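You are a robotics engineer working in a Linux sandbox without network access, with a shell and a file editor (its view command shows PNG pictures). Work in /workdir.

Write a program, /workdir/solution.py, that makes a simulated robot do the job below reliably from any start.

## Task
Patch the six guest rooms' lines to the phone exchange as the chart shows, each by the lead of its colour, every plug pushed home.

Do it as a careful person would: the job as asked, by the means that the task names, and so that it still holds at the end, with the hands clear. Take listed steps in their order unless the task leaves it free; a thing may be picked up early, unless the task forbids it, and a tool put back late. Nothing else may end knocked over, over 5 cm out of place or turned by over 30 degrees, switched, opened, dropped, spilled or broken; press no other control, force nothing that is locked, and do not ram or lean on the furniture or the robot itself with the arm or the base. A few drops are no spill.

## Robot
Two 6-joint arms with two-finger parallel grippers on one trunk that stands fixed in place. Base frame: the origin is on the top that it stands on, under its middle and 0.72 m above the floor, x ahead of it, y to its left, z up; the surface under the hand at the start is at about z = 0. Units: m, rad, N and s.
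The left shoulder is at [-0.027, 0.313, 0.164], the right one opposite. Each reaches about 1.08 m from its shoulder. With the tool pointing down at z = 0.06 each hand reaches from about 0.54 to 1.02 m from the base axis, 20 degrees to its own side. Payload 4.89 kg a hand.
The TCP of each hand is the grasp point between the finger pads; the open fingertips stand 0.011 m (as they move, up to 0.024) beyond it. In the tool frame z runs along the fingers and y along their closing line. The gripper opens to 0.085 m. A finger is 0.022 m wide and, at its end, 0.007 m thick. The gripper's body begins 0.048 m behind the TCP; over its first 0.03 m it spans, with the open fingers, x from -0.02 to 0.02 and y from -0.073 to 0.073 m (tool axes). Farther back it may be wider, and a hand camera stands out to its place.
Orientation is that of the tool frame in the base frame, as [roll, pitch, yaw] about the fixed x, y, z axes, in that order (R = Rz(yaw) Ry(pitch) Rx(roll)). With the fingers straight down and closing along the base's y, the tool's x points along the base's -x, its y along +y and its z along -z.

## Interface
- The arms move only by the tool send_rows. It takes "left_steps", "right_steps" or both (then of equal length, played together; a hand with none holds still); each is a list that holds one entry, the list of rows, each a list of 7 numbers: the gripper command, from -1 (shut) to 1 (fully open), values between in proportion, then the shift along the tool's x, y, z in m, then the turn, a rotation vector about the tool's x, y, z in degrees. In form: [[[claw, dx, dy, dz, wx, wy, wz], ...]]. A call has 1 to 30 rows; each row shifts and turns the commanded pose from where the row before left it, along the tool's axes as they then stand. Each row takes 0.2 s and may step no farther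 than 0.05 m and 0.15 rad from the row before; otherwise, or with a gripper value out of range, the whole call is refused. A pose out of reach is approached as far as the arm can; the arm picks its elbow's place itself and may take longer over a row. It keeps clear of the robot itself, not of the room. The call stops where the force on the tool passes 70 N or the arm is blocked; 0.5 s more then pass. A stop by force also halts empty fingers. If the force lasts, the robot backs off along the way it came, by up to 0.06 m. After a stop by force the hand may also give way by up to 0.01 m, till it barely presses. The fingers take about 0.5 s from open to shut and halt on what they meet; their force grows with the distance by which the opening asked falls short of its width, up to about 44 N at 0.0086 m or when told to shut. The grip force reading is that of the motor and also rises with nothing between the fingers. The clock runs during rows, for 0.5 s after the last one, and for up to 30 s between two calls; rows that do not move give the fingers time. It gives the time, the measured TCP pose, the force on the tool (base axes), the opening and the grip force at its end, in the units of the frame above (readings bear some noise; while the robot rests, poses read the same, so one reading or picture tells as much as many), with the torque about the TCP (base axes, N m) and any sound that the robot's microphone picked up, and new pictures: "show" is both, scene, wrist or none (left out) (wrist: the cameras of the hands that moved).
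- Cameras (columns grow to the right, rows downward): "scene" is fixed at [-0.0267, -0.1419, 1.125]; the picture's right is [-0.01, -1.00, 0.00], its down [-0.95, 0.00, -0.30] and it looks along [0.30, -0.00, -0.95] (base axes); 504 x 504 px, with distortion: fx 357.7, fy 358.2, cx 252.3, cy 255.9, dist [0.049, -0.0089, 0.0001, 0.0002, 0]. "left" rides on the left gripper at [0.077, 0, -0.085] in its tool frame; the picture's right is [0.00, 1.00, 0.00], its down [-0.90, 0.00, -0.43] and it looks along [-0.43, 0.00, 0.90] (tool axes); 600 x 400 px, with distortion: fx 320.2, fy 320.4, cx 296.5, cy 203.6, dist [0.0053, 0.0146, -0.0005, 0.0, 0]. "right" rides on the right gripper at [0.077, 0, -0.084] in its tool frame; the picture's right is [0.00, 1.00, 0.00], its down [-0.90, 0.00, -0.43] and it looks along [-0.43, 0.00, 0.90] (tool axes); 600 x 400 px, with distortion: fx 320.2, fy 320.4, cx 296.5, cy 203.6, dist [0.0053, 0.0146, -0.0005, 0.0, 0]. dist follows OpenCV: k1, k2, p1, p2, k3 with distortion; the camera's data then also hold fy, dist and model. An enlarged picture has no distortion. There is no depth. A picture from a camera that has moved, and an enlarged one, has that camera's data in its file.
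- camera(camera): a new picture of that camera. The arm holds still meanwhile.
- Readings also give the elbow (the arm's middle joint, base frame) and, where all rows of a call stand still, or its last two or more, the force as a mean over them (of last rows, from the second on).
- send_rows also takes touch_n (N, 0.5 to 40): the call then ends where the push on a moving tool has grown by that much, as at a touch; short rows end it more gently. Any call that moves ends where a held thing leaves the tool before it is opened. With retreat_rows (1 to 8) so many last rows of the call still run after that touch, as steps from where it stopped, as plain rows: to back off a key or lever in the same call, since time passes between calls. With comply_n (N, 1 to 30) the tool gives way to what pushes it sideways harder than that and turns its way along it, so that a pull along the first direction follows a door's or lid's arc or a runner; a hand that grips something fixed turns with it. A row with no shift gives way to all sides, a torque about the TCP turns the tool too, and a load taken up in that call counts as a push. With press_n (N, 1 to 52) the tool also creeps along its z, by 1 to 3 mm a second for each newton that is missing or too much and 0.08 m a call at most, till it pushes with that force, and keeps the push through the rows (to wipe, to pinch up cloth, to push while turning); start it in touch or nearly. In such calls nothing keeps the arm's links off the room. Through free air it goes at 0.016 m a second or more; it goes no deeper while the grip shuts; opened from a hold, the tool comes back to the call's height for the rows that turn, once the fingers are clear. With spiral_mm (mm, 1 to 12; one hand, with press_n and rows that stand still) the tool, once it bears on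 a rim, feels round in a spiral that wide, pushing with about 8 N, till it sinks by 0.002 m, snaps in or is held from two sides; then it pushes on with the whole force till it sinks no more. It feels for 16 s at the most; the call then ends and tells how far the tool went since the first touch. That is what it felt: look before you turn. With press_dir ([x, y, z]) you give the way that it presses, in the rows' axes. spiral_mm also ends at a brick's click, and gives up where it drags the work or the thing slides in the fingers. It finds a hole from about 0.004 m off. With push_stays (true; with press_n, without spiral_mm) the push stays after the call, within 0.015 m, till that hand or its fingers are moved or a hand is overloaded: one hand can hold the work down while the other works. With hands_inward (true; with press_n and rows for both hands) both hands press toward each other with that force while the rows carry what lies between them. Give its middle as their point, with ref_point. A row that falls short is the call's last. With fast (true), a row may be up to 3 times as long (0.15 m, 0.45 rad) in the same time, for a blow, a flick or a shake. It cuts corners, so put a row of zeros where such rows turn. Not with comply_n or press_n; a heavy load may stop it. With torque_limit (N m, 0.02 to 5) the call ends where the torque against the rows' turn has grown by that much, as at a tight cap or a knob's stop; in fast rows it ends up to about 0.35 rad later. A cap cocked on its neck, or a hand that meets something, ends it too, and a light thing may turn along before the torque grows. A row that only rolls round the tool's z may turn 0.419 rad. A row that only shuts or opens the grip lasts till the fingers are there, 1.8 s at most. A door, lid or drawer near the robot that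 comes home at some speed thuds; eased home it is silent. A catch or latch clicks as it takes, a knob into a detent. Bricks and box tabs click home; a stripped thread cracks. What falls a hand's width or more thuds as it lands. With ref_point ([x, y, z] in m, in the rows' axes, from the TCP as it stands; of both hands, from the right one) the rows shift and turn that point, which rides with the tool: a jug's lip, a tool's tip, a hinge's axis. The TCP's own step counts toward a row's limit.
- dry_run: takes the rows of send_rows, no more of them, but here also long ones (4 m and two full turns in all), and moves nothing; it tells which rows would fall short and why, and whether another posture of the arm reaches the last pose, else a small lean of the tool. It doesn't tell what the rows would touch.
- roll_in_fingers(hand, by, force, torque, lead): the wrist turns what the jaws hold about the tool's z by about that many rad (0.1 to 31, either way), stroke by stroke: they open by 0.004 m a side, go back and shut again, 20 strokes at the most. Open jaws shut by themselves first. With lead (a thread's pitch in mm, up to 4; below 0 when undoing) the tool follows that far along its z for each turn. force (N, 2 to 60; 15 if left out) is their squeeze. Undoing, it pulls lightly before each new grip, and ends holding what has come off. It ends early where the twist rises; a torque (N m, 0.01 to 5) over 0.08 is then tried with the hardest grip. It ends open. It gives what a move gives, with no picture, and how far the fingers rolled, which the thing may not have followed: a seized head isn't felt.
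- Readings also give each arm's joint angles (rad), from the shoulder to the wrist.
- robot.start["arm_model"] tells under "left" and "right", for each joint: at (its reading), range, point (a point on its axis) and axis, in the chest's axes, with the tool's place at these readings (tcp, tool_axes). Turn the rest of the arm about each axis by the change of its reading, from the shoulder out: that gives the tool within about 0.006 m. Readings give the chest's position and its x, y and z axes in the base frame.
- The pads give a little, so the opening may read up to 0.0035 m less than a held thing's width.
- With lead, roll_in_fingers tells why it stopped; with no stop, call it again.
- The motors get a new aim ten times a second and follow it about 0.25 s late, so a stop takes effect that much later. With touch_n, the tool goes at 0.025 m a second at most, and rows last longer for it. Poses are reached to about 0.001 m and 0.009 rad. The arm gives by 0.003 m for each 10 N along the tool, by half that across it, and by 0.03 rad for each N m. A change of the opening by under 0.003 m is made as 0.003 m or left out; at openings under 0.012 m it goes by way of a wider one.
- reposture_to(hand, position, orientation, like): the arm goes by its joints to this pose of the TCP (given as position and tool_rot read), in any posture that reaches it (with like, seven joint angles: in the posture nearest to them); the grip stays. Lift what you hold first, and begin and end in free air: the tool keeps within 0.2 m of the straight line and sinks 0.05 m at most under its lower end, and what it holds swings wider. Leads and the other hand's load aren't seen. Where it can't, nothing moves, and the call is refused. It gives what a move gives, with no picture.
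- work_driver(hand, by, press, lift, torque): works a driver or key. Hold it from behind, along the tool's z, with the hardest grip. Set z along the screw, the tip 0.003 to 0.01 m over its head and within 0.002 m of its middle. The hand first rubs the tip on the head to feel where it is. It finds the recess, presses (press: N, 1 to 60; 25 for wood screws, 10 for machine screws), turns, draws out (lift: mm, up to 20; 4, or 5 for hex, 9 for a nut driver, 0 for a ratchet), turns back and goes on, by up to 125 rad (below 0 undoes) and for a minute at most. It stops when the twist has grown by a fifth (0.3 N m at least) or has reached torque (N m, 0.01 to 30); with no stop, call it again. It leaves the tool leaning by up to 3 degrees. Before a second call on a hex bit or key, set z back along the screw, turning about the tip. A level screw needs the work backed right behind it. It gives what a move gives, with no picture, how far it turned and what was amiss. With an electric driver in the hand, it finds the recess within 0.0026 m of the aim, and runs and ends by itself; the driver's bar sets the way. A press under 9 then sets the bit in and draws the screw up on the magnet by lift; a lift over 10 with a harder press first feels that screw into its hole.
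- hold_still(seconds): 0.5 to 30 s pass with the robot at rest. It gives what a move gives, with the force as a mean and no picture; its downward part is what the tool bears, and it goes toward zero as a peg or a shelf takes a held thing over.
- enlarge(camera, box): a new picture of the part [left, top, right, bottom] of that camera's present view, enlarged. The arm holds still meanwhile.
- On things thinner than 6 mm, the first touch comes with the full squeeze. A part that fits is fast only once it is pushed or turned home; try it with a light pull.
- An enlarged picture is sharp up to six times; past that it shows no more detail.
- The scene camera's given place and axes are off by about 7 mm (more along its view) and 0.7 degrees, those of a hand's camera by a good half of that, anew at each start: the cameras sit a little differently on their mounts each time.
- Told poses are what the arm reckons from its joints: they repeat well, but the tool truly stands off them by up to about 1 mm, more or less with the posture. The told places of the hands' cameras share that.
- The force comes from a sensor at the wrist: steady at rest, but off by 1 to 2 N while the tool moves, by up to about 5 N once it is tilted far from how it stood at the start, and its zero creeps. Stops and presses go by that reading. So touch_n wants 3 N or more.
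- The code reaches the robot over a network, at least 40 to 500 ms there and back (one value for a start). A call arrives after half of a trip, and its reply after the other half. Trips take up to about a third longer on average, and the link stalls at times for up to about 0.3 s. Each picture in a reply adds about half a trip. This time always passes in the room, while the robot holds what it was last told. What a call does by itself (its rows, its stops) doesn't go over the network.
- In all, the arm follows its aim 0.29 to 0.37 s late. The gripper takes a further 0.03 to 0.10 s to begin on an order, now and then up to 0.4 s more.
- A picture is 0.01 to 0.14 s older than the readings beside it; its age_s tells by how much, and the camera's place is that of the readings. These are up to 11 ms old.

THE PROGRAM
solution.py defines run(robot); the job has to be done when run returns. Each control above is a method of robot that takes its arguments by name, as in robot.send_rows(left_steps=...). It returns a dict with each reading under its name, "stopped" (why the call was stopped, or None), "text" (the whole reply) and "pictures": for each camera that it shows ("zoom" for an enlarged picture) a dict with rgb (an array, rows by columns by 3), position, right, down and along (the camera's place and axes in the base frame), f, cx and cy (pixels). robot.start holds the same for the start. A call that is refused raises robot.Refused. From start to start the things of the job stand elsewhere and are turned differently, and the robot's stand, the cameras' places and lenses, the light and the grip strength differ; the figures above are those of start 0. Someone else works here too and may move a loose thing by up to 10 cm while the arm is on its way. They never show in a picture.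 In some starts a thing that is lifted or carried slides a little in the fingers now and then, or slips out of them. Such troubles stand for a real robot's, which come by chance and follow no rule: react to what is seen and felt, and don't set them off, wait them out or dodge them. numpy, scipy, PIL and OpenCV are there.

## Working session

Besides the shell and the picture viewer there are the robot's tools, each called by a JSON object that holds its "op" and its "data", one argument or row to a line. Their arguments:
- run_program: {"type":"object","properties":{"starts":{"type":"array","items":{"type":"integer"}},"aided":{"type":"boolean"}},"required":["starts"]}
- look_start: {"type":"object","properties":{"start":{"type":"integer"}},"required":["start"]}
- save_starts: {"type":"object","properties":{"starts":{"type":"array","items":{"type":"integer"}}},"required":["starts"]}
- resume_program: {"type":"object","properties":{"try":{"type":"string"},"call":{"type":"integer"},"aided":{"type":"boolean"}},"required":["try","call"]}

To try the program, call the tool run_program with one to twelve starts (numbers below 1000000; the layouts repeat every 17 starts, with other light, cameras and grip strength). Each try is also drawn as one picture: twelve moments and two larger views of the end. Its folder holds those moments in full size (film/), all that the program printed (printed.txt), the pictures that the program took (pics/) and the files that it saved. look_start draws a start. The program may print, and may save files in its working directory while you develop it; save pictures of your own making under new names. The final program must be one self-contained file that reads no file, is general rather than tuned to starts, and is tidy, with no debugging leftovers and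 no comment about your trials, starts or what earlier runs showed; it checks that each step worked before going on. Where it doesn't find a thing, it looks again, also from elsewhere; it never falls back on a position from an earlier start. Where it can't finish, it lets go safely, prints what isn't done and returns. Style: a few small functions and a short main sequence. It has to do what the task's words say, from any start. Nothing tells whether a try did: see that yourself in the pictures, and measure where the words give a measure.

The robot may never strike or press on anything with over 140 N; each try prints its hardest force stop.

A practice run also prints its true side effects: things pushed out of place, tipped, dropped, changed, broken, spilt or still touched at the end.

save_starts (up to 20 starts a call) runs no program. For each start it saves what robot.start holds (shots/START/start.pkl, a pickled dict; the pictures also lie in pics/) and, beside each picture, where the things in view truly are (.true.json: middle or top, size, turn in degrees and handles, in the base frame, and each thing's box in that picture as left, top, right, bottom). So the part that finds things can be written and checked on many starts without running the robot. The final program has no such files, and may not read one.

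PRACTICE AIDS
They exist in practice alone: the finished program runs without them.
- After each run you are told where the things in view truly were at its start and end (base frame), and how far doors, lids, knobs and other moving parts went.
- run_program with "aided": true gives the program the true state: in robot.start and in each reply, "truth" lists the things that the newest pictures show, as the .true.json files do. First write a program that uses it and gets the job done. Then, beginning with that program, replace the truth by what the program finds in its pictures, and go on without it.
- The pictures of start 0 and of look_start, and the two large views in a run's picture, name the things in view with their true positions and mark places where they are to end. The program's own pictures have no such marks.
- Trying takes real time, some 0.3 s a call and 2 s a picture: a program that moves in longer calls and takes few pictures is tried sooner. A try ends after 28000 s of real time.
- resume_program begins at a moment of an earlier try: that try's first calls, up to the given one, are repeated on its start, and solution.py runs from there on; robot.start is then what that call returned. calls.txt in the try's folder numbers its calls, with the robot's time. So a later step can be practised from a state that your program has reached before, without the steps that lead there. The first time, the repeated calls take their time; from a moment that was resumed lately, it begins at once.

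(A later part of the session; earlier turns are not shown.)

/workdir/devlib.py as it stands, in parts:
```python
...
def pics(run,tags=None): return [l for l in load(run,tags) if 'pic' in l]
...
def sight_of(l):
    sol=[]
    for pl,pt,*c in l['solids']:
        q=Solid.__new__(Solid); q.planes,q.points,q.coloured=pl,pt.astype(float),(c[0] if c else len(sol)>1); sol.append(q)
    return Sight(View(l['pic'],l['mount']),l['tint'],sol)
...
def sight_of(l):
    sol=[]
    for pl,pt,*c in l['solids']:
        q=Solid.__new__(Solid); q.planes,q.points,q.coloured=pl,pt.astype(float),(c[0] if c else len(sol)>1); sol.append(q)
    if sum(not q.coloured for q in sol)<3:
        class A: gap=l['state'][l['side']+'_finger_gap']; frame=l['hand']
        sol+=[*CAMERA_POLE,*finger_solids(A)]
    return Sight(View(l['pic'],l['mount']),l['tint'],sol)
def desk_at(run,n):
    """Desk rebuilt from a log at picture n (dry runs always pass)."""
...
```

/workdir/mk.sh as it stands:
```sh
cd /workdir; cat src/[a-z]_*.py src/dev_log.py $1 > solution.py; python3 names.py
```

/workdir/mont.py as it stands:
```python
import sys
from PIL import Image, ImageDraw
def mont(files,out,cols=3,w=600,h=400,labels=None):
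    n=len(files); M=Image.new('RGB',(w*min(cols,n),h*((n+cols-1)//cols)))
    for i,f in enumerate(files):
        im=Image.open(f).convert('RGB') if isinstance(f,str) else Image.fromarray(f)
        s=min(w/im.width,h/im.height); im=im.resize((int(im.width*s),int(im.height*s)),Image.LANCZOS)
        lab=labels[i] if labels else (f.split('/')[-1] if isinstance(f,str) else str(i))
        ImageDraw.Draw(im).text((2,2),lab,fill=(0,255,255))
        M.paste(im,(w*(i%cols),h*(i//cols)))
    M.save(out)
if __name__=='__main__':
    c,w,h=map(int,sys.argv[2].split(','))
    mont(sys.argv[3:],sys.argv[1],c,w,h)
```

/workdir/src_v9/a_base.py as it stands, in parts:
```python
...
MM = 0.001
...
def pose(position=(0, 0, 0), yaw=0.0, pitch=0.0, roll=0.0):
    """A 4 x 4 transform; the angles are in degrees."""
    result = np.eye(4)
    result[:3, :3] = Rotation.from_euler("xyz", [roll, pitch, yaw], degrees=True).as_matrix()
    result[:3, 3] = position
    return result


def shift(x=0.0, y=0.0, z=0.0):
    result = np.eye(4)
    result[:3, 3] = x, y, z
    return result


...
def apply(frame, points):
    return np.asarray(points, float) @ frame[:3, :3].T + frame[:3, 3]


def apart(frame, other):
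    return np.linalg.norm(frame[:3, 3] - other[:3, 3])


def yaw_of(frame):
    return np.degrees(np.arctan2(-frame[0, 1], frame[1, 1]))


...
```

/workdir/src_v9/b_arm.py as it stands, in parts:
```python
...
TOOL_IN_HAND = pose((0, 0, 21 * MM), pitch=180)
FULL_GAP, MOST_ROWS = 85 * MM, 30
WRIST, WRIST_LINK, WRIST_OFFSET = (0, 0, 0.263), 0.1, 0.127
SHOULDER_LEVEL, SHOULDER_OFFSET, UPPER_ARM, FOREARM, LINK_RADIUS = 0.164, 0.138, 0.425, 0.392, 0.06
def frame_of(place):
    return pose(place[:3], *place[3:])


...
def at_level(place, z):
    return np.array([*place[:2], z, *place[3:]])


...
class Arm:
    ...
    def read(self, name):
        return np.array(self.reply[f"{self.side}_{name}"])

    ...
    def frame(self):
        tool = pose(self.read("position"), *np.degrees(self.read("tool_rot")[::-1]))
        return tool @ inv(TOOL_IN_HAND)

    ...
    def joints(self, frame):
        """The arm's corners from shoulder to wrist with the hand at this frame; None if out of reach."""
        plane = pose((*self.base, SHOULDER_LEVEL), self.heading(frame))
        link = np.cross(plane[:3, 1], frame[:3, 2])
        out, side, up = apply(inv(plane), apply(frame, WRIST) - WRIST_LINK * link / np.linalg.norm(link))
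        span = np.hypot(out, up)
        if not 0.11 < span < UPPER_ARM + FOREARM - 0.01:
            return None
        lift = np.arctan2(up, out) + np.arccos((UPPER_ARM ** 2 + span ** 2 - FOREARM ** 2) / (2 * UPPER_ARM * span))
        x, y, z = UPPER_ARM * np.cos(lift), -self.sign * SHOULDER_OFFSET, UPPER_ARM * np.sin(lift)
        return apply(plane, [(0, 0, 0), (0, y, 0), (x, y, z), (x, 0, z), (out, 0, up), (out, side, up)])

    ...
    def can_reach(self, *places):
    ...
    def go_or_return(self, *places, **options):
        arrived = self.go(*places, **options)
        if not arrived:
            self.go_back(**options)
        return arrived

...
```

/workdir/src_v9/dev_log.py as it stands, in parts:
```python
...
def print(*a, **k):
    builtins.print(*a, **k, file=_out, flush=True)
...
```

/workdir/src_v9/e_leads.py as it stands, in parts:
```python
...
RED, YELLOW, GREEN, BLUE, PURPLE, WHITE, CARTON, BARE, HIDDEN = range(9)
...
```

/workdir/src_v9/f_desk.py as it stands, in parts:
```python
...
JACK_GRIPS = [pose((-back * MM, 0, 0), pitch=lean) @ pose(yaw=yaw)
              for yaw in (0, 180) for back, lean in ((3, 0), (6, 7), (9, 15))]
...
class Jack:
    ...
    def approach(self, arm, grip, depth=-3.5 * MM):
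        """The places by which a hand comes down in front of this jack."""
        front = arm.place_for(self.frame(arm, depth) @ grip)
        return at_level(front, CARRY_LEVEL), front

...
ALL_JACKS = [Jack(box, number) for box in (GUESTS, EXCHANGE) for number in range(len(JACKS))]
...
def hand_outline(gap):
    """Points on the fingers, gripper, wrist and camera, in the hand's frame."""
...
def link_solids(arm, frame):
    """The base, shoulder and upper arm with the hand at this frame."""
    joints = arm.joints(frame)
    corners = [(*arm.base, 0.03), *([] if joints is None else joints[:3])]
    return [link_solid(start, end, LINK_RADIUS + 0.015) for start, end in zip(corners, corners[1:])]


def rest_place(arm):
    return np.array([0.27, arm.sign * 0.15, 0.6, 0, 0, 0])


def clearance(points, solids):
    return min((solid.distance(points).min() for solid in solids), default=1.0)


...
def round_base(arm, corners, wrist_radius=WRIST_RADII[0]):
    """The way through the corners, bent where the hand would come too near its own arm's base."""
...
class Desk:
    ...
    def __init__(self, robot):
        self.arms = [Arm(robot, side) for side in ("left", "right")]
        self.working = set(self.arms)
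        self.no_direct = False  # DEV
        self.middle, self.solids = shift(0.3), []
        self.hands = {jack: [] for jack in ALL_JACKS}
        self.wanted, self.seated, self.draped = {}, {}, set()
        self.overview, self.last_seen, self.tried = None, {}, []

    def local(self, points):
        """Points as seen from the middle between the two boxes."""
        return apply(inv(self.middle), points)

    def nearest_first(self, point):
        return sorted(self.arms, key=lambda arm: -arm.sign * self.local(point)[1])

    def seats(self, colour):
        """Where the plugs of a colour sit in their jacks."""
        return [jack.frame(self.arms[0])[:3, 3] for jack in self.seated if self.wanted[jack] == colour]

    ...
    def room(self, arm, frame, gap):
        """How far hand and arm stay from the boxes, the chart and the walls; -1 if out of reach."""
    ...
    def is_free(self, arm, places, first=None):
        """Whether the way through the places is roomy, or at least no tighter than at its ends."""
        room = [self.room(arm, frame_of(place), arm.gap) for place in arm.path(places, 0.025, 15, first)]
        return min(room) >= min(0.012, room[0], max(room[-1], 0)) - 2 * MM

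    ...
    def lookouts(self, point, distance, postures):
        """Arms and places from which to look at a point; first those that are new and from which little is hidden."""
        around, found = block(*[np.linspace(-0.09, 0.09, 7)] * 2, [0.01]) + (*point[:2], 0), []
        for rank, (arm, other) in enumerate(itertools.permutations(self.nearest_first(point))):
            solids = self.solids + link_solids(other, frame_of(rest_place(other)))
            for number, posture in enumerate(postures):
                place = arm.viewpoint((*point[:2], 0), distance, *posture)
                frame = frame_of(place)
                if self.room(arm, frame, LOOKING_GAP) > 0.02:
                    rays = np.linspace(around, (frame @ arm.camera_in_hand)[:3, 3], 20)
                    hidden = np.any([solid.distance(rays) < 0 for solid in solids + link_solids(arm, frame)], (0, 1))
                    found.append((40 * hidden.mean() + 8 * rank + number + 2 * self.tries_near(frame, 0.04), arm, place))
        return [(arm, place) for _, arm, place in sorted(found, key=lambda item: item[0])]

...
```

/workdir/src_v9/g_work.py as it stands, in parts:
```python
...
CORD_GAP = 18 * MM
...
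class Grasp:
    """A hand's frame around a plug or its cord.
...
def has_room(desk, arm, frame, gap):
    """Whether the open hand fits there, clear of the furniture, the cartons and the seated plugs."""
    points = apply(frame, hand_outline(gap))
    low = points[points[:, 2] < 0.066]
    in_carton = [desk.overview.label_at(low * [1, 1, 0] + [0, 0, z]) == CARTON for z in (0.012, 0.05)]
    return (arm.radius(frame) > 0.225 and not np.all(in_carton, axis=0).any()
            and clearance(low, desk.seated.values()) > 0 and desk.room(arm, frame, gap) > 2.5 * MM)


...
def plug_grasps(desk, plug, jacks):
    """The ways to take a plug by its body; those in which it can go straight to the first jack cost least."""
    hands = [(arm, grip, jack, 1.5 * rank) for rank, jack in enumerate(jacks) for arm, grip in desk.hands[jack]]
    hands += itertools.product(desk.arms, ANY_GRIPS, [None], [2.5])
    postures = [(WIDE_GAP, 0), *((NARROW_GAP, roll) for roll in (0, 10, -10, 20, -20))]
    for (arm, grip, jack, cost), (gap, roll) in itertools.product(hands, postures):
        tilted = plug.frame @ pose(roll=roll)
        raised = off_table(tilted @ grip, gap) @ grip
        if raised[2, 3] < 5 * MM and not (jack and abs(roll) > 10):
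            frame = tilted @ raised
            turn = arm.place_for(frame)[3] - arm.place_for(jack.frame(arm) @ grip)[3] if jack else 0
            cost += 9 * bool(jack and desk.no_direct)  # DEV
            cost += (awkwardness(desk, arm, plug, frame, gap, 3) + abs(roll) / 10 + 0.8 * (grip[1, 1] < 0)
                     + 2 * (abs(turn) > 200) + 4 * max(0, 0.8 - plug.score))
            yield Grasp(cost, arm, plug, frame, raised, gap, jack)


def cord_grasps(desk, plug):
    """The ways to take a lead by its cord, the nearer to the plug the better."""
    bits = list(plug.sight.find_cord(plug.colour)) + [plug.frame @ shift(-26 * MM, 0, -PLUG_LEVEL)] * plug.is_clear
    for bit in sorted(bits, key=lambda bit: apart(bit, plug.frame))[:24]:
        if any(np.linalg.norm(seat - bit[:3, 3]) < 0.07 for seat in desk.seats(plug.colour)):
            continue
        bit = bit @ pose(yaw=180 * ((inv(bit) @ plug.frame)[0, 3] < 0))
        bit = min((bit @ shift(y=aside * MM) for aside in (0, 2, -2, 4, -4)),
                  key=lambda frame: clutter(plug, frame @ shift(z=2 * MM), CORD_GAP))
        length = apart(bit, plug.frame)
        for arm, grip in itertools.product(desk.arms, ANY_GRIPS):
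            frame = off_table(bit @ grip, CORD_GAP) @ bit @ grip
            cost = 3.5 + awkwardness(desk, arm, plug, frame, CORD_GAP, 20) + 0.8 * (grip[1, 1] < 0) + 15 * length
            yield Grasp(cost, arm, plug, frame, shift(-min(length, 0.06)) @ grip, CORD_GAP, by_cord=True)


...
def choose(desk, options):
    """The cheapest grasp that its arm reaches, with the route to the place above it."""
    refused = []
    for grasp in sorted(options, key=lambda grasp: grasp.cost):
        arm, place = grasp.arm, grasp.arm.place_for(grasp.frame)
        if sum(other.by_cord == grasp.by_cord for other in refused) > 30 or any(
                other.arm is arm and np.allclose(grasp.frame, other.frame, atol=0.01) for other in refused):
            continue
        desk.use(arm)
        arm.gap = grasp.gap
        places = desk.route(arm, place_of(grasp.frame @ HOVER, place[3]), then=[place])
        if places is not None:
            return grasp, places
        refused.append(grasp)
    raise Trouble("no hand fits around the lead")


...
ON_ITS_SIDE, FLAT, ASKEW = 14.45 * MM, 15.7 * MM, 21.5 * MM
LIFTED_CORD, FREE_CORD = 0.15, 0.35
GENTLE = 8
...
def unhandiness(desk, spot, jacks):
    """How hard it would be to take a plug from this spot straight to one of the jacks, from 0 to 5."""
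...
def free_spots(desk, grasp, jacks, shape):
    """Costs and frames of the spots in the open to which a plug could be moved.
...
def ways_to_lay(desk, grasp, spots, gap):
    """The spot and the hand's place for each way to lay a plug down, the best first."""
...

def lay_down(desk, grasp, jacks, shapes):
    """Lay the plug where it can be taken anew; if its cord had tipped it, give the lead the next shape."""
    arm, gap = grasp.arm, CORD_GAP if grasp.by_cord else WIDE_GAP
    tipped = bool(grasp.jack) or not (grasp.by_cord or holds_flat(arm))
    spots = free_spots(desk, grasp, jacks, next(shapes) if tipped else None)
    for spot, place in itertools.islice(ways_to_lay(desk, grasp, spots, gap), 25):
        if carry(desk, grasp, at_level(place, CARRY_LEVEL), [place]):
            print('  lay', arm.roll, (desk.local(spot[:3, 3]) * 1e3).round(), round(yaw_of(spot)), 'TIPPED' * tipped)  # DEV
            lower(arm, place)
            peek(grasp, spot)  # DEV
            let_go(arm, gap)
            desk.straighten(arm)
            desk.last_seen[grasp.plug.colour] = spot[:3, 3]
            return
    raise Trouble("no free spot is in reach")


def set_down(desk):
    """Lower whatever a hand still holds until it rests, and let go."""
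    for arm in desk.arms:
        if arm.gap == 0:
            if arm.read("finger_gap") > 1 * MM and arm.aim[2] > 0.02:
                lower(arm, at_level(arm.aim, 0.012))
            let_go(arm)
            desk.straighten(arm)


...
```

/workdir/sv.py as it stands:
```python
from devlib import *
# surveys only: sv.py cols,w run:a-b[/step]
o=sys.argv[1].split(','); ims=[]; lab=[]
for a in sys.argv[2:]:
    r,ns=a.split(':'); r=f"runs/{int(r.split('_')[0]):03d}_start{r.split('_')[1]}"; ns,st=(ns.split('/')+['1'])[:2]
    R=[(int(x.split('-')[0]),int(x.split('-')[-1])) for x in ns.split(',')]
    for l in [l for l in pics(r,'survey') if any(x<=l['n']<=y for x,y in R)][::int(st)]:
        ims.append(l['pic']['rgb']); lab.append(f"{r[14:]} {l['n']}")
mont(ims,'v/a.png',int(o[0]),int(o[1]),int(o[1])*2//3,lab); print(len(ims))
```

```bash
cd /workdir && cat runs/028_start79/out.txt | sed 's/  */ /g'; tail -150 runs/028_start79/dry.txt | sed 's/.*(row [0-9]*: //; s/;.*//' | sort | uniq -c
```

```text
219 [0.2042 0.3885 0.007 ] 43.0
(0.27, 0.15, 0.6, 0) True [ 0.51 -0.147 0. 0.927 0.785 1.573 0.513]
 jacks ['5', '2345', '12345']
(0.17, 0.17, 0.6, -30) True [ 0.644 -0.297 0. 1.026 0.731 1.569 0.117]
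 jacks ['5', '2345', '012345']
(0.08, 0.2, 0.62, -60) True [ 0.834 -0.358 0. 0.967 0.611 1.574 -0.211]
 jacks ['5', '12345', '012345']
(0.0, 0.22, 0.65, -90) True [ 1.171 -0.302 0. 0.801 0.497 1.573 -0.4 ]
 jacks ['5', '012345', '012345']
(0.3, 0.55, 0.6, 40) True [-1.011 -0.293 0. 1.025 0.726 1.571 -0.316]
 jacks ['', '', '']
7.7 cord [153. 341.] [45. 0. 0.] .....
7.8 cord [151. 339.] [45. 0. 0.] .....
7.9 cord [165. 352.] [ 42. -12. -0.] .....
7.9 cord [162. 350.] [ 43. -12. 0.] .....
8.0 cord [140. 328.] [40. 0. 0.] .....
8.0 cord [138. 327.] [39. 0. 0.] .....
8.1 cord [175. 361.] [ 42. -25. 0.] .....
8.1 cord [153. 341.] [ 45. -12. 0.] .....
8.2 cord [151. 339.] [ 45. -12. 0.] .....
8.2 cord [127. 319.] [30. 0. 0.] .....
8.2 cord [126. 319.] [30. 0. 0.] .....
8.3 cord [122. 317.] [28. 0. 0.] .....
8.3 cord [165. 352.] [ 42. -25. 0.] .....
8.4 cord [162. 350.] [ 43. -25. -0.] .....
8.4 cord [140. 328.] [40. 12. 0.] .....
8.4 cord [140. 328.] [ 40. -12. -0.] .....
8.4 cord [138. 327.] [39. 12. -0.] .....
8.4 cord [138. 327.] [ 39. -12. 0.] .....
8.5 cord [112. 311.] [30. 0. 0.] .....
8.5 cord [178. 364.] [ 43. -38. -0.] .....
8.5 cord [153. 341.] [225. 0. 0.] .....
8.5 cord [175. 361.] [ 42. -38. 0.] .....
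8.6 cord [153. 341.] [ 45. -25. 0.] .....
8.6 cord [151. 339.] [225. 0. 0.] .....
8.6 cord [151. 339.] [ 45. -25. 0.] .....
8.6 cord [127. 319.] [30. 12. 0.] .....
8.6 cord [127. 319.] [ 30. -12. 0.] .....
8.6 cord [126. 319.] [30. 12. 0.] .....
8.6 cord [126. 319.] [ 30. -12. 0.] .....
8.7 cord [102. 304.] [35. 0. 0.] .....
8.7 cord [102. 304.] [36. 0. 0.] .....
8.7 cord [101. 304.] [35. 0. 0.] .....
8.7 cord [165. 352.] [222. 12. 0.] .....
8.7 cord [122. 317.] [28. 12. 0.] .....
8.7 cord [122. 317.] [ 28. -12. -0.] .....
8.7 cord [162. 350.] [223. 12. 0.] .....
8.7 cord [165. 352.] [ 42. -38. -0.] .....
8.8 cord [140. 328.] [220. 0. 0.] .....
8.8 cord [162. 350.] [ 43. -38. 0.] .....
8.8 cord [140. 328.] [ 40. -25. -0.] .....
8.8 cord [138. 327.] [219. 0. 0.] .....
8.9 cord [138. 327.] [ 39. -25. -0.] .....
8.9 cord [ 90. 297.] [31. 0. 0.] .....
8.9 cord [112. 311.] [30. 12. 0.] .....
8.9 cord [112. 311.] [ 30. -12. 0.] .....
8.9 cord [175. 361.] [222. 25. 0.] .....
8.9 cord [153. 341.] [225. 12. -0.] .....
9.0 cord [151. 339.] [225. 12. 0.] .....
9.0 cord [153. 341.] [ 45. -38. 0.] .....
9.0 cord [ 81. 292.] [26. 0. 0.] .....
9.0 cord [151. 339.] [ 45. -38. 0.] .....
9.0 cord [127. 319.] [210. 0. 0.] .....
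9.0 cord [126. 319.] [210. 0. 0.] .....
9.1 cord [ 79. 291.] [26. 0. 0.] .....
9.1 cord [102. 304.] [35. 12. -0.] .....
9.1 cord [102. 304.] [ 35. -12. 0.] .....
9.1 cord [102. 304.] [36. 12. 0.] .....
9.1 cord [102. 304.] [ 36. -12. 0.] .....
9.1 cord [127. 319.] [30. 25. 0.] .....
9.1 cord [127. 319.] [ 30. -25. 0.] .....
9.1 cord [101. 304.] [35. 12. 0.] .....
9.1 cord [101. 304.] [ 35. -12. 0.] .....
9.1 cord [126. 319.] [30. 25. 0.] .....
9.1 cord [126. 319.] [ 30. -25. 0.] .....
9.1 cord [122. 317.] [208. 0. 0.] .....
9.1 cord [165. 352.] [222. 25. -0.] .....
9.1 cord [122. 317.] [28. 25. 0.] .....
9.1 cord [122. 317.] [ 28. -25. 0.] .....
9.2 cord [162. 350.] [223. 25. 0.] .....
9.2 cord [140. 328.] [220. -12. 0.] .....
    150 the arm would meet the other arm
```

```bash
cd /workdir && awk '$1>3045 && $1<3170' runs/027_start79/dry.txt | sed 's/hand would fall short: row [0-9, ]*//' | cut -c1-150 | awk 'NR<25 || NR%6==0'; sed -n '3045,3170p' runs/027_start79/calls.txt | grep -v dry_run | tr '\n' ';'; grep -n '!!' runs/027_start79/out.txt | cut -c1-200; python3 - <<'E'
from devlib import *
for l in pics('027_start79'):
    if l['n']>2980: print(l['n'],l['side'],l['state']['left_position'],l['state']['left_joint angles'],l['state']['right_position'])
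E
```

```text
3057 right (row 11: the arm would meet the other arm; short by 0.007 m and 0.0 rad; another posture of the arm reaches the last pose)
3061 right (row 2: the arm would meet the other arm; short by 0.005 m and 0.0 rad; another posture of the arm reaches the last pose)
3077 left (row 19: the arm would meet the robot's body; short by 0.003 m and 0.035 rad; no clear posture reaches the last pose from here; it does with
3078 left (row 22: the arm would meet the robot's body; short by 0.006 m and 0.07 rad; no clear posture reaches the last pose from here; it does with 
3079 left (row 24: the arm would meet the robot's body; short by 0.006 m and 0.07 rad; no clear posture reaches the last pose from here; it does with 
3080 left (row 17: the arm would meet the robot's body; short by 0.006 m and 0.07 rad; no clear posture reaches the last pose from here; it does with 
3087 left (row 28: the arm would meet the robot's body; short by 0.026 m and 0.07 rad; no clear posture reaches the last pose from here; it does with 
3088 left (row 17: the arm would meet the robot's body; short by 0.012 m and 0.035 rad; no clear posture reaches the last pose from here; it does with
3089 left (row 23: the arm would meet the robot's body; short by 0.029 m and 0.0 rad; no clear posture reaches the last pose from here; it does with t
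3090 left (row 22: the arm would meet the robot's body; short by 0.011 m and 0.035 rad; no clear posture reaches the last pose from here; it does with
3095 left (row 2: joint 1 at its end (1 is at the shoulder); short by 0.005 m and 0.07 rad; no clear posture reaches 
3096 left (row 7: joint 1 at its end (1 is at the shoulder); short by 0.017 m and 0.209 rad; no clear posture reaches th
3097 left (row 2: joint 1 at its end (1 is at the shoulder); short by 0.004 m and 0.105 rad; no clear
3098 left (row 7: joint 1 at its end (1 is at the shoulder); short by 0.017 m and 0.209 rad; no clear posture reaches th
3099 left (row 2: joint 1 at its end (1 is at the shoulder); short by 0.004 m and 0.07 rad; no clear posture reaches 
3100 left (row 7: joint 1 at its end (1 is at the shoulder); short by 0.017 m and 0.209 rad; no clear posture reaches th
3101 left (row 2: joint 1 at its end (1 is at the shoulder); short by 0.004 m and 0.105 rad; no clear
3102 left (row 7: joint 1 at its end (1 is at the shoulder); short by 0.017 m and 0.209 rad; no clear posture reaches th
3103 left (row 2: joint 1 at its end (1 is at the shoulder); short by 0.006 m and 0.087 rad; another posture of t
3104 left (row 4: joint 1 at its end (1 is at the shoulder); short by 0.028 m and 0.314 rad; another posture of the arm reaches the
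3105 left (row 4: joint 1 at its end (1 is at the shoulder); short by 0.032 m and 0.367 rad; another posture of the arm reaches the last po
3106 left (row 2: joint 1 at its end (1 is at the shoulder); short by 0.005 m and 0.087 rad; another posture of the arm r
3107 left (row 5: joint 1 at its end (1 is at the shoulder); short by 0.029 m and 0.279 rad; another posture o
3108 left (row 5: joint 1 at its end (1 is at the shoulder); short by 0.018 m and 0.175 rad; another posture o
3114 left (row 16: joint 1 at its end (1 is at the shoulder); short by 0.003 m and 0.105 rad; another posture of the arm reaches the last pose)
3120 left (row 3: joint 1 at its end (1 is at the shoulder); short by 0.007 m and 0.0 rad; another posture of the arm reaches the last pose)
3126 left (row 4: joint 1 at its end (1 is at the shoulder); short by 0.028 m and 0.314 rad; another posture of the arm reaches the
3132 left (row 3: joint 1 at its end (1 is at the shoulder); short by 0.017 m and 0.0 rad; another posture of the arm reaches the last pose)
3138 left (row 10: joint 1 at its end (1 is at the shoulder); short by 0.002 m and 0.07 rad; another posture of the arm reaches the last pose)
3144 left (row 10: joint 1 at its end (1 is at the shoulder); short by 0.003 m and 0.105 rad; another posture of the arm reaches the last pose)
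3150 left (row 2: joint 1 at its end (1 is at the shoulder); short by 0.005 m and 0.087 rad; another posture of the arm r
3156 left (row 9: joint 1 at its end (1 is at the shoulder); short by 0.02 m and 0.0 rad; another posture of the arm reaches the last pose)
3162 left (row 16: joint 1 at its end (1 is at the shoulder); short by 0.003 m and 0.105 rad; another posture of the arm reaches the last pose)
3168 left (row 15: joint 1 at its end (1 is at the shoulder); short by 0.002 m and 0.087 rad; another posture of the arm reaches the last pose)
3047 2205.8 s send_rows;3049 2209.9 s send_rows;3050 2210.0 s enlarge;3052 2212.3 s send_rows;3053 2217.4 s send_rows;3054 2221.5 s send_rows;3056 2225.6 s send_rows;3059 2231.7 s send_rows;3060 2231.8 s enlarge;3063 2239.2 s send_rows;3065 2243.8 s send_rows;3066 2244.0 s enlarge;3068 2249.4 s send_rows;3070 2253.1 s send_rows;3071 2253.2 s enlarge;3073 2258.5 s send_rows;3075 2262.5 s send_rows;3076 2262.7 s enlarge;3082 2268.7 s send_rows;3083 2268.8 s enlarge;3085 2271.9 s send_rows;3086 2272.0 s enlarge;3092 2280.2 s send_rows;3093 2282.1 s send_rows;3094 2282.3 s enlarge;68:   !! 740 ["stopped in row 13 (right hand): the force on the tool changed by as much as was asked; the commanded pose now lies on the row's line, as far along as the tool got"]
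69:   !! 745 ["stopped in row 16 (right hand): the force on the tool changed by as much as was asked; the commanded pose now lies on the row's line, as far along as the tool got"]
183:   !! 2642 ["stopped in row 4 (left hand): the force on the tool changed by as much as was asked; the commanded pose now lies on the row's line, as far along as the tool got"]
191:   !! 3053 ["stopped in row 21 (left hand): the force on the tool changed by as much as was asked; the commanded pose now lies on the row's line, as far along as the tool got"]
2987 left [-0.0765, 0.1952, 0.2742] [1.58, -0.429, 0.0, 2.037, 1.258, 1.569, 0.007] [0.2701, -0.1498, 0.6209]
3050 left [0.1022, 0.1528, 0.1044] [0.894, -0.513, 0.0, 2.583, 2.066, 1.569, 0.571] [0.2704, -0.1508, 0.6207]
3060 right [0.2717, 0.1519, 0.6197] [0.496, -0.148, 0.0, 0.932, 0.782, 1.566, 0.496] [0.1603, 0.3336, 0.2777]
3066 left [0.0638, 0.0858, 0.2302] [1.288, 0.042, 0.0, 1.815, 1.178, 1.756, -0.222] [0.27, -0.1491, 0.6233]
3071 right [0.2702, 0.1507, 0.6205] [0.501, -0.145, 0.0, 0.927, 0.778, 1.566, 0.499] [0.0988, 0.122, 0.2804]
3076 left [0.3249, 0.2909, 0.2832] [-0.021, -0.572, 0.0, 2.133, 1.562, 1.569, -1.595] [0.2706, -0.1496, 0.6204]
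3083 left [0.2919, 0.5192, 0.231] [-0.593, -0.197, 0.0, 2.044, 1.241, 1.937, -0.478] [0.2706, -0.1496, 0.6204]
3086 left [0.305, 0.5191, 0.2832] [-0.913, -0.67, 0.0, 2.171, 1.504, 1.574, -0.913] [0.2705, -0.1496, 0.6204]
3094 left [-0.0744, 0.4392, 0.2317] [-2.875, -0.808, 0.0, 2.424, 1.368, 2.244, -1.243] [0.2706, -0.1497, 0.6204]
```

```bash
cd /workdir && cat ed.py && PYTHONPATH=. python3 - <<'E'
def sub(f,a,b):
    p='src/'+f+'.py'; s=open(p).read(); assert s.count(a)==1,(f,a,s.count(a)); open(p,'w').write(s.replace(a,b))
sub('b_arm','''        if not 0.11 < span < UPPER_ARM + FOREARM - 0.01:
''','''        if not 0.11 < span < UPPER_ARM + FOREARM - 0.01 or abs(yaw_of(plane)) > MOST_HEADING:
''')
sub('b_arm','FULL_GAP, MOST_ROWS = 85 * MM, 30','FULL_GAP, MOST_ROWS, MOST_HEADING = 85 * MM, 30, 130')
sub('f_desk','''        self.working = set(self.arms)
''','''        self.working = set(self.arms)
        self.idle_links = {arm: link_solids(other, frame_of(rest_place(other)))
                           for arm, other in itertools.permutations(self.arms)}
''')
sub('f_desk','''        for rank, (arm, other) in enumerate(itertools.permutations(self.nearest_first(point))):
            solids = self.solids + link_solids(other, frame_of(rest_place(other)))
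''','''        for rank, arm in enumerate(self.nearest_first(point)):
            solids = self.solids + self.idle_links[arm]
''')
sub('g_work','''clear of the furniture, the cartons and the seated plugs."""''','''clear of the furniture, the cartons, the seated plugs and the idle arm."""''')
sub('g_work','''and desk.room(arm, frame, gap) > 2.5 * MM)''','''and desk.room(arm, frame, gap) > 2.5 * MM
            and clearance(points, desk.idle_links[arm]) > -0.01)''')
sub('g_work','''    for bit in sorted(bits, key=lambda bit: apart(bit, plug.frame))[:24]:
        if any(np.linalg.norm(seat - bit[:3, 3]) < 0.07 for seat in desk.seats(plug.colour)):
            continue
''','''    bits.sort(key=lambda bit: apart(bit, plug.frame))
    for bit in bits[:18] + bits[18:54:2]:
        length = apart(bit, plug.frame)
        if any(np.linalg.norm(seat - bit[:3, 3]) < min(0.17, 0.06 + length / 2) for seat in desk.seats(plug.colour)):
            continue
''')
sub('g_work','''        length = apart(bit, plug.frame)
        for arm, grip''','''        for arm, grip''')
sub('g_work','''        if sum(other.by_cord == grasp.by_cord for other in refused) > 30 or any(
                other.arm is arm and np.allclose(grasp.frame, other.frame, atol=0.01) for other in refused):
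            continue
''','''        near = [other.frame for other in refused
                if other.arm is arm and other.by_cord == grasp.by_cord and apart(grasp.frame, other.frame) < 0.04]
        if len(near) > (10 if grasp.by_cord else 20) or any(np.allclose(grasp.frame, frame, atol=0.01) for frame in near):
            continue
''')
sub('g_work','LIFTED_CORD, FREE_CORD = 0.15, 0.35','LIFTED_CORD, FREE_CORD = 0.15, 0.35')
sub('g_work','''def set_down(desk):''','''def hoist(desk, grasp):
    """Raise a cord that is held far from its plug until the plug trails near; tells whether that was done."""
    arm, start, length = grasp.arm, grasp.arm.aim, apart(grasp.frame, grasp.plug.frame)
    high = at_level(start, min(1.3 * length, 0.33))
    for seat in desk.seats(grasp.plug.colour):
        way = high[:3] - seat
        high[:3] = seat + way * np.linalg.norm(grasp.frame[:3, 3] - seat) / np.linalg.norm(way)
    places = round_base(arm, [start, high, start])
    if length < 0.12 or not (desk.is_free(arm, places) and arm.can_reach(*places)):
        return False
    print('  hoist', round(length, 2), (desk.local(high[:3]) * 1e3).round())  # DEV
    arm.go_or_return(*places, step=0.02, touch_n=GENTLE)
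    desk.last_seen[grasp.plug.colour] = (grasp.frame[:3, 3] + grasp.plug.frame[:3, 3]) / 2
    set_down(desk)
    return True


def set_down(desk):''')
sub('g_work','''            lay_down(desk, grasp, jacks, shapes)
        except''','''            if not hoist(desk, grasp):
                lay_down(desk, grasp, jacks, shapes)
        except''')
E
python3 rs.py 027_start79 648 '
desk.seated.clear()
for j in (Jack(0,5),Jack(1,3),Jack(0,3),Jack(1,2),Jack(1,0)): desk.seat(j)
desk.last_seen[YELLOW] = np.array([0.27, 0.33, 0.007])
connect(desk, YELLOW, [Jack(0,1)])
'
```

```text
def sub(f,a,b,n=1):
    f=f if '/' in f or f.endswith('.py') else __import__('glob').glob(f'/workdir/src/{f}*.py')[0]
    s=open(f).read(); assert a in s,(f,a); open(f,'w').write(s.replace(a,b,n))
def cut(f,a,b,new=''):
    f=__import__('glob').glob(f'/workdir/src/{f}*.py')[0]; s=open(f).read(); i=s.index(a); j=s.index(b,i); open(f,'w').write(s[:i]+new+s[j:])
[False, True, False, True, False, True, False, False, False, True, False, False]
```

{"op": "resume_program", "data": {
  "try": "027_start79",
  "call": 648
}}

```text
start 79: the program ran to its end; ended at 1272 s after 933 calls; force stops 0; side effects: none; picture: runs/029_start79/film.png
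truly, at the start (base frame, m): red patch lead middle [0.253, -0.238, 0.003]; red phone plug middle [0.374, -0.211, 0.007], turned -81.0 degrees; red phone plug middle [0.379, -0.245, 0.007], turned -81.0 degrees; yellow patch lead middle [0.281, 0.539, 0.003]; yellow phone plug middle [0.403, 0.569, 0.007], turned -84.0 degrees; yellow phone plug middle [0.407, 0.535, 0.007], turned -84.0 degrees; green patch lead middle [0.042, -0.121, 0.003]; green phone plug middle [0.167, -0.107, 0.007], turned -91.0 degrees; green phone plug middle [0.166, -0.141, 0.007], turned -91.0 degrees; blue patch lead middle [0.311, 0.488, 0.004]; blue phone plug middle [0.438, 0.5, 0.007], turned -88.0 degrees; blue phone plug middle [0.433, 0.466, 0.007], turned -90.0 degrees; white patch lead middle [0.16, -0.286, 0.003]; white phone plug middle [0.284, -0.264, 0.007], turned -87.0 degrees; white phone plug middle [0.285, -0.298, 0.007], turned -87.0 degrees; purple patch lead middle [0.287, 0.425, 0.003]
truly, at the end (base frame, m): red phone plug middle [0.374, -0.211, 0.007], turned -81.0 degrees; yellow patch lead middle [0.086, 0.243, 0.018]; yellow phone plug middle [0.194, 0.321, 0.03], turned -90.0 degrees; yellow phone plug middle [0.194, 0.123, 0.03], turned -91.0 degrees; green patch lead middle [0.042, -0.121, 0.003]; green phone plug middle [0.167, -0.107, 0.007], turned -91.0 degrees; green phone plug middle [0.166, -0.141, 0.007], turned -91.0 degrees; blue patch lead middle [0.083, 0.156, 0.013]; blue phone plug middle [0.195, 0.249, 0.03], turned -90.0 degrees; blue phone plug middle [0.194, 0.051, 0.03], turned -90.0 degrees; purple patch lead middle [0.091, 0.092, 0.014]; purple phone plug middle [0.194, 0.015, 0.03], turned -91.0 degrees; purple phone plug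 middle [0.194, 0.177, 0.03], turned -90.0 degrees; patch chart middle [0.469, 0.078, 0.133], turned -98.0 degrees
```

```bash
cd /workdir && grep -v "^    push" runs/029_start79/out.txt | cut -c1-160 | sed 's/  */ /g'; python3 sv.py 4,400 29_79:0-2000
```

```text
yellow -> room 112 call 651 t 556.2
Trying the yellow lead again: no hand fits around the lead.
yellow -> room 112 call 667 t 580.8
 grasp left cord score 0.00 [-169. 117. 8.] [ 45. -25. 0.] 0.018000000000000002 
 took 0.0023 34.3
 hoist 0.21 [-133. 51. 188.]
yellow -> room 112 call 720 t 635.5
 grasp right cord score 0.85 [-42. 154. 6.] [ 48. -12. -0.] 0.018000000000000002 
 took 0.0029 33.6
 lay 10.9 0 [116. 329. 7.] 48 
yellow -> room 112 call 899 t 710.6
 grasp left relay score 0.92 [ 98. 335. 7.] [71. 0. 0.] 0.026000000000000002 
 took 0.0151 33.6
 lay 7.8 20 [ -4. 333. 7.] 121 
yellow -> room 112 call 919 t 757.1
Trying the yellow lead again: no hand fits around the lead.
yellow -> room 112 call 1041 t 838.5
 grasp right relay score 0.88 [ -4. 330. 8.] [-96. 12. -10.] 0.02 
 took 0.0151 34.0
 lay 2.4 0 [ 13. 287. 7.] 76 
yellow -> room 112 call 1279 t 965.7
 grasp right relay score 0.92 [ 17. 289. 7.] [ 66. -12. -0.] 0.026000000000000002 
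 took 0.0151 33.7
 lay 3.0 0 [ 17. 289. 7.] 66 
yellow -> room 112 call 1350 t 1029.0
 grasp right relay score 0.93 [ 18. 289. 7.] [ 64. -12. 0.] 0.026000000000000002 
 took 0.0148 34.0
 lay 3.5 0 [ 18. 289. 7.] 64 
yellow -> room 112 call 1431 t 1095.4
 grasp right direct score 0.85 [ 17. 286. 7.] [-116. 0. -10.] 0.02 
 took 0.0151 34.0
 !! 1460 ['right hand out of reach, approached as far as the arm can: row 7 (row 7: joint 6 at its end (1 is at the shoulder); short by 0.006 m and 0.017 rad)
Trying the yellow lead again: the lead did not come up in the fingers.
yellow -> room 112 call 1466 t 1147.9
 grasp right direct score 0.86 [ 17. 287. 7.] [-120. 0. -10.] 0.02 
 took 0.0151 34.0
 held 0.81 x 0.2 z 1.0 pitch 0.0 gap 0.0151 
 held 0.82 x 0.2 z 1.0 pitch 0.0 gap 0.0151 
 in at 0.0 0.0

19
```

View /workdir/v/a.png

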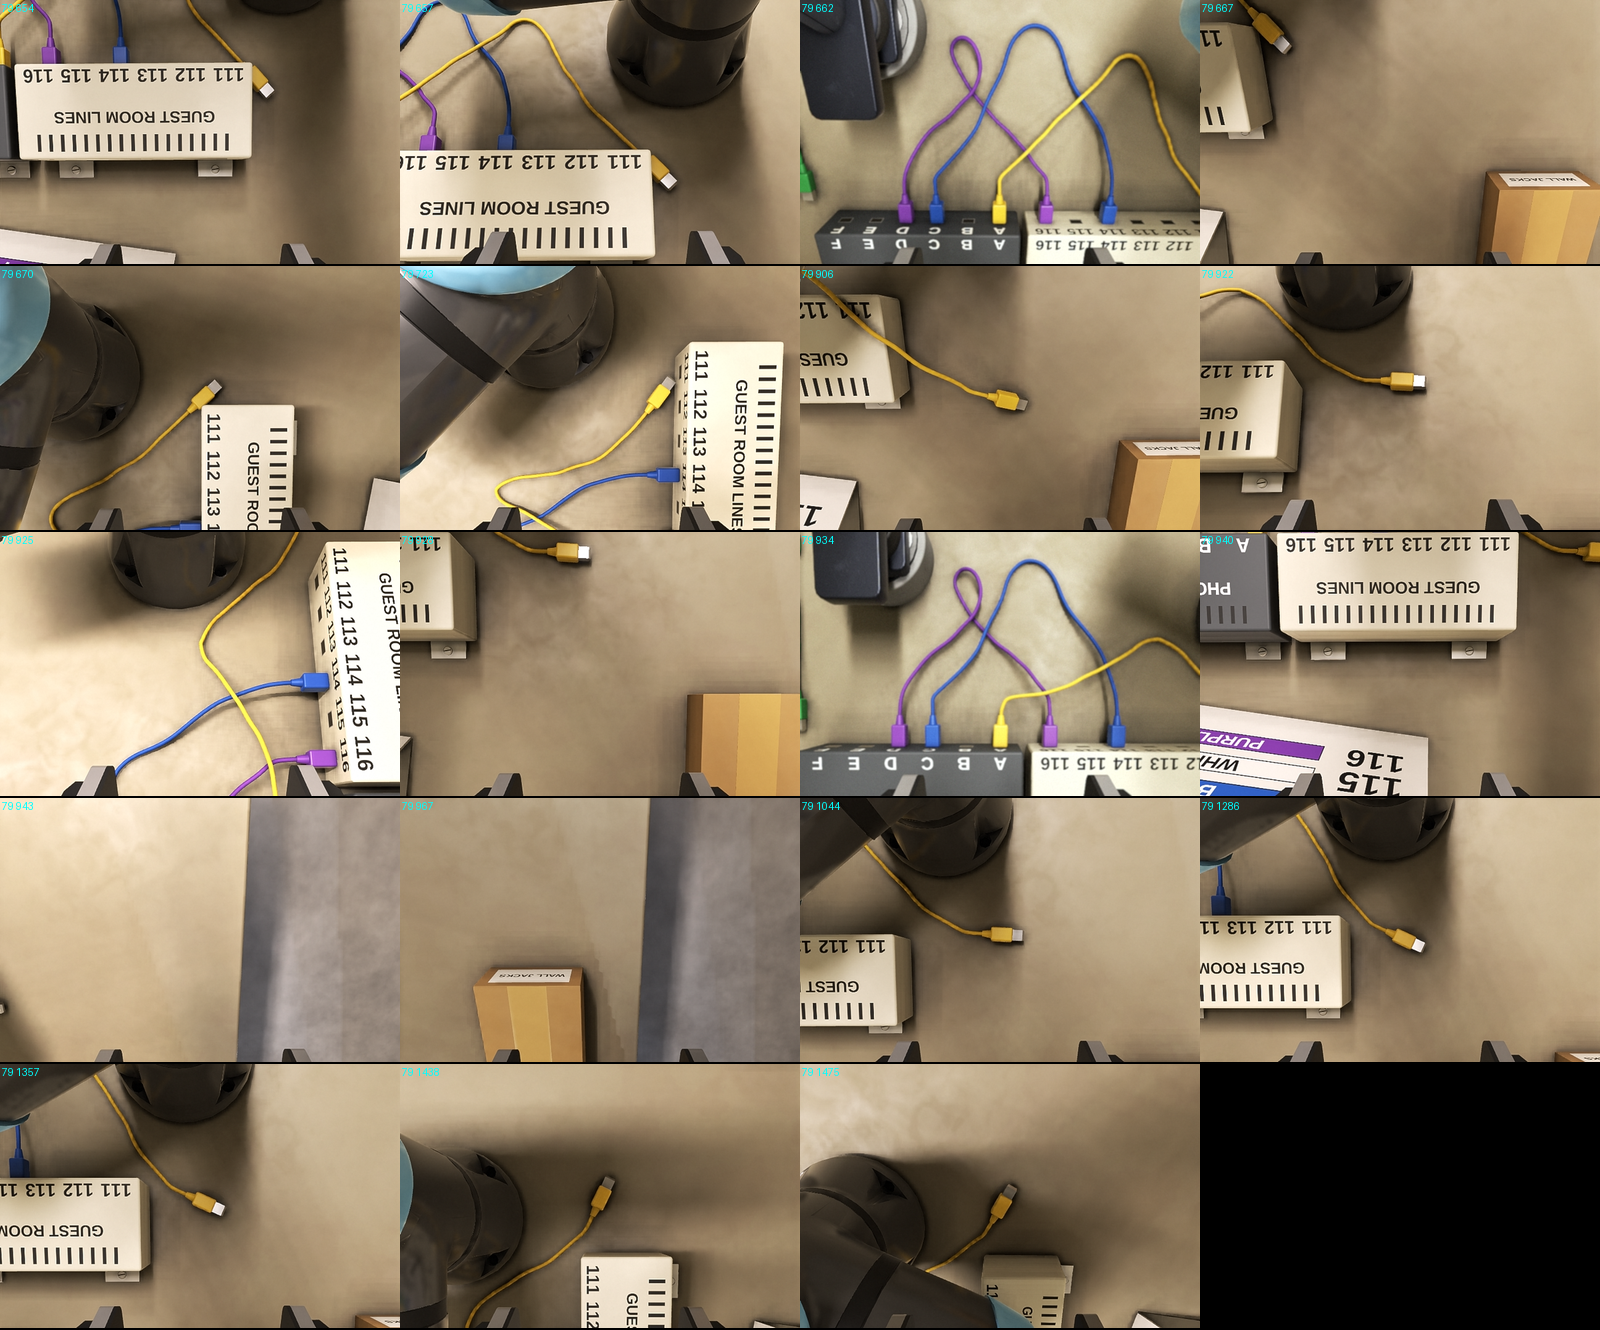

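```bash
cd /workdir && cat > t33.py <<'E'
from devlib import *
desk,S,l=desk_at('027_start79',651)
left,right=desk.arms
def cl(f,gap=0.02):
    return round(min(clearance(apply(g,hand_outline(gap)),desk.idle_links[right]) for g in (f,shift(z=0.03)@f,shift(z=0.06)@f))*1e3), round(clearance(apply(f,hand_outline(gap)),desk.idle_links[right])*1e3)
for j in ALL_JACKS[:4]:
    print(j,[(cl(frame_of(j.approach(right,g,-5*MM)[1])),any(a is right and h is g for a,h in desk.hands[j])) for g in JACK_GRIPS])
T=open('runs/028_start79/out.txt').read()
print(sorted(cl(pose((float(m[0])*MM,float(m[1])*MM,0.004),float(m[2]),float(m[3])),0.018) for m in re.findall(r'cord \[\s*(\S+)\s+(\S+)\] \[\s*(\S+)\s+(\S+)',T)))
for p,a in [((-42,154,6),(48,-12,0)),((-4,330,8),(-96,12,-10)),((17,289,7),(66,-12,0)),((17,289,7),(66,0,0)),((17,286,7),(-116,0,-10)),((-57,139,3),(57,0,0)),((-73,118,7),(58,0,10))]:
    print(p,a,cl(pose(apply(desk.middle,np.array(p)*MM),*a)))
E
python3 t33.py; awk '$1>1279 && $1<1335' runs/029_start79/dry.txt | sed 's/.*(row [0-9]*: //; s/;.*//' | sort | uniq -c;  awk '$1>720 && $1<899' runs/029_start79/dry.txt | sed 's/.*(row [0-9]*: //; s/;.*//' | sort | uniq -c
```

```text
room 111 [((-47, -47), False), ((-40, -37), False), ((-30, -26), False), ((3, 3), False), ((15, 15), False), ((28, 28), True)]
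room 112 [((-29, -29), False), ((-22, -19), False), ((-12, -11), True), ((8, 8), True), ((17, 17), True), ((28, 28), True)]
room 113 [((-10, -10), False), ((-3, -1), True), ((6, 7), True), ((26, 26), True), ((35, 35), True), ((45, 45), True)]
room 114 [((8, 8), True), ((15, 17), True), ((25, 25), True), ((44, 44), True), ((53, 53), True), ((64, 64), True)]
[(-66, -66), (-64, -64), (-64, -64), (-64, -47), (-63, -46), (-61, -61), (-61, -57), (-61, -57), (-60, -55), (-59, -59), (-59, -40), (-54, -54), (-54, -54), (-53, -33), (-52, -32), (-52, -31), (-48, -48), (-48, -48), (-47, -36), (-46, -45), (-45, -45), (-45, -45), (-43, -43), (-43, -43), (-43, -43), (-43, -30), (-43, -28), (-42, -42), (-42, -42), (-42, -29), (-41, -41), (-41, -41), (-41, -35), (-41, -23), (-39, -39), (-39, -39), (-39, -38), (-39, -31), (-39, -20), (-38, -38), (-38, -38), (-38, -36), (-38, -30), (-38, -19), (-36, -29), (-32, -16), (-32, -16), (-30, -25), (-30, -22), (-30, -22), (-30, -20), (-30, -20), (-30, -15), (-30, -15), (-28, -21), (-28, -19), (-28, -19), (-27, -20), (-27, -19), (-27, -19), (-25, -17), (-25, -17), (-24, -18), (-24, -18), (-24, -16), (-23, -16), (-23, -16), (-17, -16), (-15, -15), (-14, -14)]
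(-42, 154, 6) (48, -12, 0) (0, 6)
(-4, 330, 8) (-96, 12, -10) (19, 19)
(17, 289, 7) (66, -12, 0) (10, 10)
(17, 289, 7) (66, 0, 0) (19, 19)
(17, 286, 7) (-116, 0, -10) (36, 36)
(-57, 139, 3) (57, 0, 0) (3, 11)
(-73, 118, 7) (58, 0, 10) (17, 25)
      7 joint 6 at its end (1 is at the shoulder)
     10 the arm would meet the other arm
     18 the arm would meet the robot's body
    140 the arm would meet the other arm
     18 the arm would meet the robot's body
```

```bash
cd /workdir && cat > t34.py <<'E'
from devlib import *
desk,S,l=desk_at('027_start79',651)
left,right=desk.arms
desk.seated.clear()
for j in (Jack(0,5),Jack(1,3),Jack(0,3),Jack(1,2),Jack(1,0)): desk.seat(j)
l=[x for x in pics('029_start79') if x['n']==723][0]; S=desk.overview=sight_of(l)
plug=max([p for p in S.plugs if p.colour==YELLOW],key=lambda p:p.score)
F=pose(apply(desk.middle,np.array((-42,154,6))*MM),48,-12)
g=Grasp(0,right,plug,F,shift(-apart(F,plug.frame))@pose(pitch=-12),CORD_GAP,by_cord=True)
sp=sorted(free_spots(desk,g,[Jack(0,1)],None),key=lambda s:s[0])
for c,s in sp[:25]: print(round(c,1),(desk.local(s[:3,3])*1e3).round(),round(yaw_of(s)),unhandiness(desk,s,[Jack(0,1)]))
print()
for s,p in itertools.islice(ways_to_lay(desk,g,sp,CORD_GAP),25): print(right.roll,(desk.local(s[:3,3])*1e3).round(),round(yaw_of(s)),round(clearance(apply(frame_of(p),hand_outline(0.018)),desk.idle_links[right])*1e3),round(clearance(apply(frame_of(at_level(p,0.085)),hand_outline(0.018)),desk.idle_links[right])*1e3))
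E
python3 t34.py;  awk '$1>720 && $1<899' runs/029_start79/dry.txt | sed 's/hand would fall short: //; s/;.*//; s/the arm would meet//' | awk 'NR%7==0'
```

```text
3.7 [-102.  119.    7.] 58 0.0
4.6 [-116.  104.    7.] 58 0.0
5.5 [-289.  193.    7.] 168 0.0
5.5 [-99.  29.   7.] 28 0.0
5.6 [-99.  91.   7.] 48 0.0
5.8 [-284.  229.    7.] 158 0.0
5.8 [-113.   76.    7.] 48 0.0
6.0 [-98.  61.   7.] 38 0.0
6.3 [ -0. 311.   7.] 68 5
6.3 [-305.  205.    7.] 168 0.0
6.4 [-111.   46.    7.] 38 0.0
6.6 [-126.   61.    7.] 48 0.0
6.7 [ 32. 292.   7.] 58 5
6.8 [-299.  243.    7.] 158 0.0
7.2 [-321.  216.    7.] 168 0.0
7.4 [ 44. 309.   7.] 58 5
7.4 [-307.   84.    7.] 158 0.0
7.5 [-307.   83.    7.] 168 0.0
7.5 [  9. 329.   7.] 68 5
7.8 [-313.  257.    7.] 158 0.0
7.9 [-319.   69.    7.] 148 0.0
8.0 [-321.   70.    7.] 158 0.0
8.1 [-321.   68.    7.] 168 0.0
8.1 [-337.  228.    7.] 168 0.0
8.3 [-120.  129.    7.] 68 5

4.3 20 [-102.  119.    7.] 58 16 10
5.6 0 [-99.  91.   7.] 48 2 -12
6.4 0 [-111.   46.    7.] 38 18 9
7.9 0 [-319.   69.    7.] 148 -2 -12
8.5 0 [ 55. 325.   7.] 58 20 27
9.4 0 [-166.  108.    7.] 78 -7 -15
9.5 20 [-134.  114.    7.] 68 -2 -4
9.6 0 [-348.   39.    7.] 168 15 2
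9.8 0 [-208.  115.    7.] 98 -5 -8
10.1 20 [-166.  108.    7.] 78 -7 -6
10.1 -20 [-166.  108.    7.] 78 -9 -15
10.4 20 [-208.  115.    7.] 98 -8 -9
10.4 -20 [-208.  115.    7.] 98 -8 -7
10.6 0 [-242.   99.    7.] 108 -4 -5
10.7 20 [-16. 382.   7.] 78 12 13
10.8 0 [ 35. 383.   7.] 68 17 26
10.9 0 [116. 328.   7.] 48 65 67
10.9 0 [ 77. 358.   7.] 58 40 47
11.3 20 [-242.   99.    7.] 108 -2 -6
11.3 -20 [-242.   99.    7.] 108 -2 0
11.5 0 [-142.   74.    7.] 58 3 -6
11.5 -20 [116. 328.   7.] 48 16 38
12.3 20 [ 44. 401.   7.] 68 62 62
12.3 -20 [-282.   89.    7.] 128 3 0
12.5 20 [ -4. 420.   7.] 78 40 40
732 right row 25, 26, 27, 28 (row 25:  the other arm
739 right row 24, 26, 27, 28 (row 24:  the other arm
752 right row 12 (row 12:  the robot's body
764 right row 3, 4, 5, 6, 7 (row 3:  the other arm
771 right row 3, 4, 5, 6, 7, 8, 9, 10, 13, 14, 15, 16 (row 3:  the other arm
778 right row 2, 3, 4, 5, 6, 7, 8, 11, 12, 13, 14 (row 2:  the other arm
785 right row 2, 3, 4, 5, 6, 7, 8, 9, 10, 13, 14, 15, 16 (row 2:  the other arm
792 right row 3, 4, 5, 6, 7, 8, 9, 10, 13 (row 3:  the other arm
799 right row 3, 4, 5, 6, 7, 8, 9, 10, 11, 12, 13, 14, 15, 18, 19, 20, 21 (row 3:  the other arm
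806 right row 3, 4, 5, 6, 7, 8, 9, 10 (row 3:  the other arm
813 right row 3, 4, 5, 6, 7, 8 (row 3:  the other arm
820 right row 3, 4, 5, 6, 7, 8, 9, 10, 11, 12, 13, 14, 15, 16, 17, 20, 21, 22, 23 (row 3:  the other arm
827 right row 3, 4, 5, 6, 7, 8, 9, 10 (row 3:  the other arm
834 right row 2, 3, 4, 5, 6, 7, 8, 9, 10 (row 2:  the other arm
841 right row 2, 3, 4, 5, 6, 7, 8, 9, 10 (row 2:  the other arm
848 right row 3, 4, 5, 6, 7, 8, 9, 10, 11 (row 3:  the other arm
855 right row 3, 4, 5, 6, 7, 8, 9, 10, 11, 14, 15, 16, 17 (row 3:  the other arm
862 right row 3, 4, 5, 6, 7, 8, 9 (row 3:  the other arm
869 right row 3, 4, 5, 6, 7, 8, 9, 10, 11, 12 (row 3:  the other arm
876 right row 3, 4, 5, 6, 7, 8, 9, 10, 11, 12, 13 (row 3:  the other arm
883 right row 3, 4, 5, 6, 7, 8, 9, 10, 11, 12, 13 (row 3:  the other arm
890 right row 2, 3, 4, 5, 6, 7, 8, 9, 10, 11, 12 (row 2:  the other arm
```

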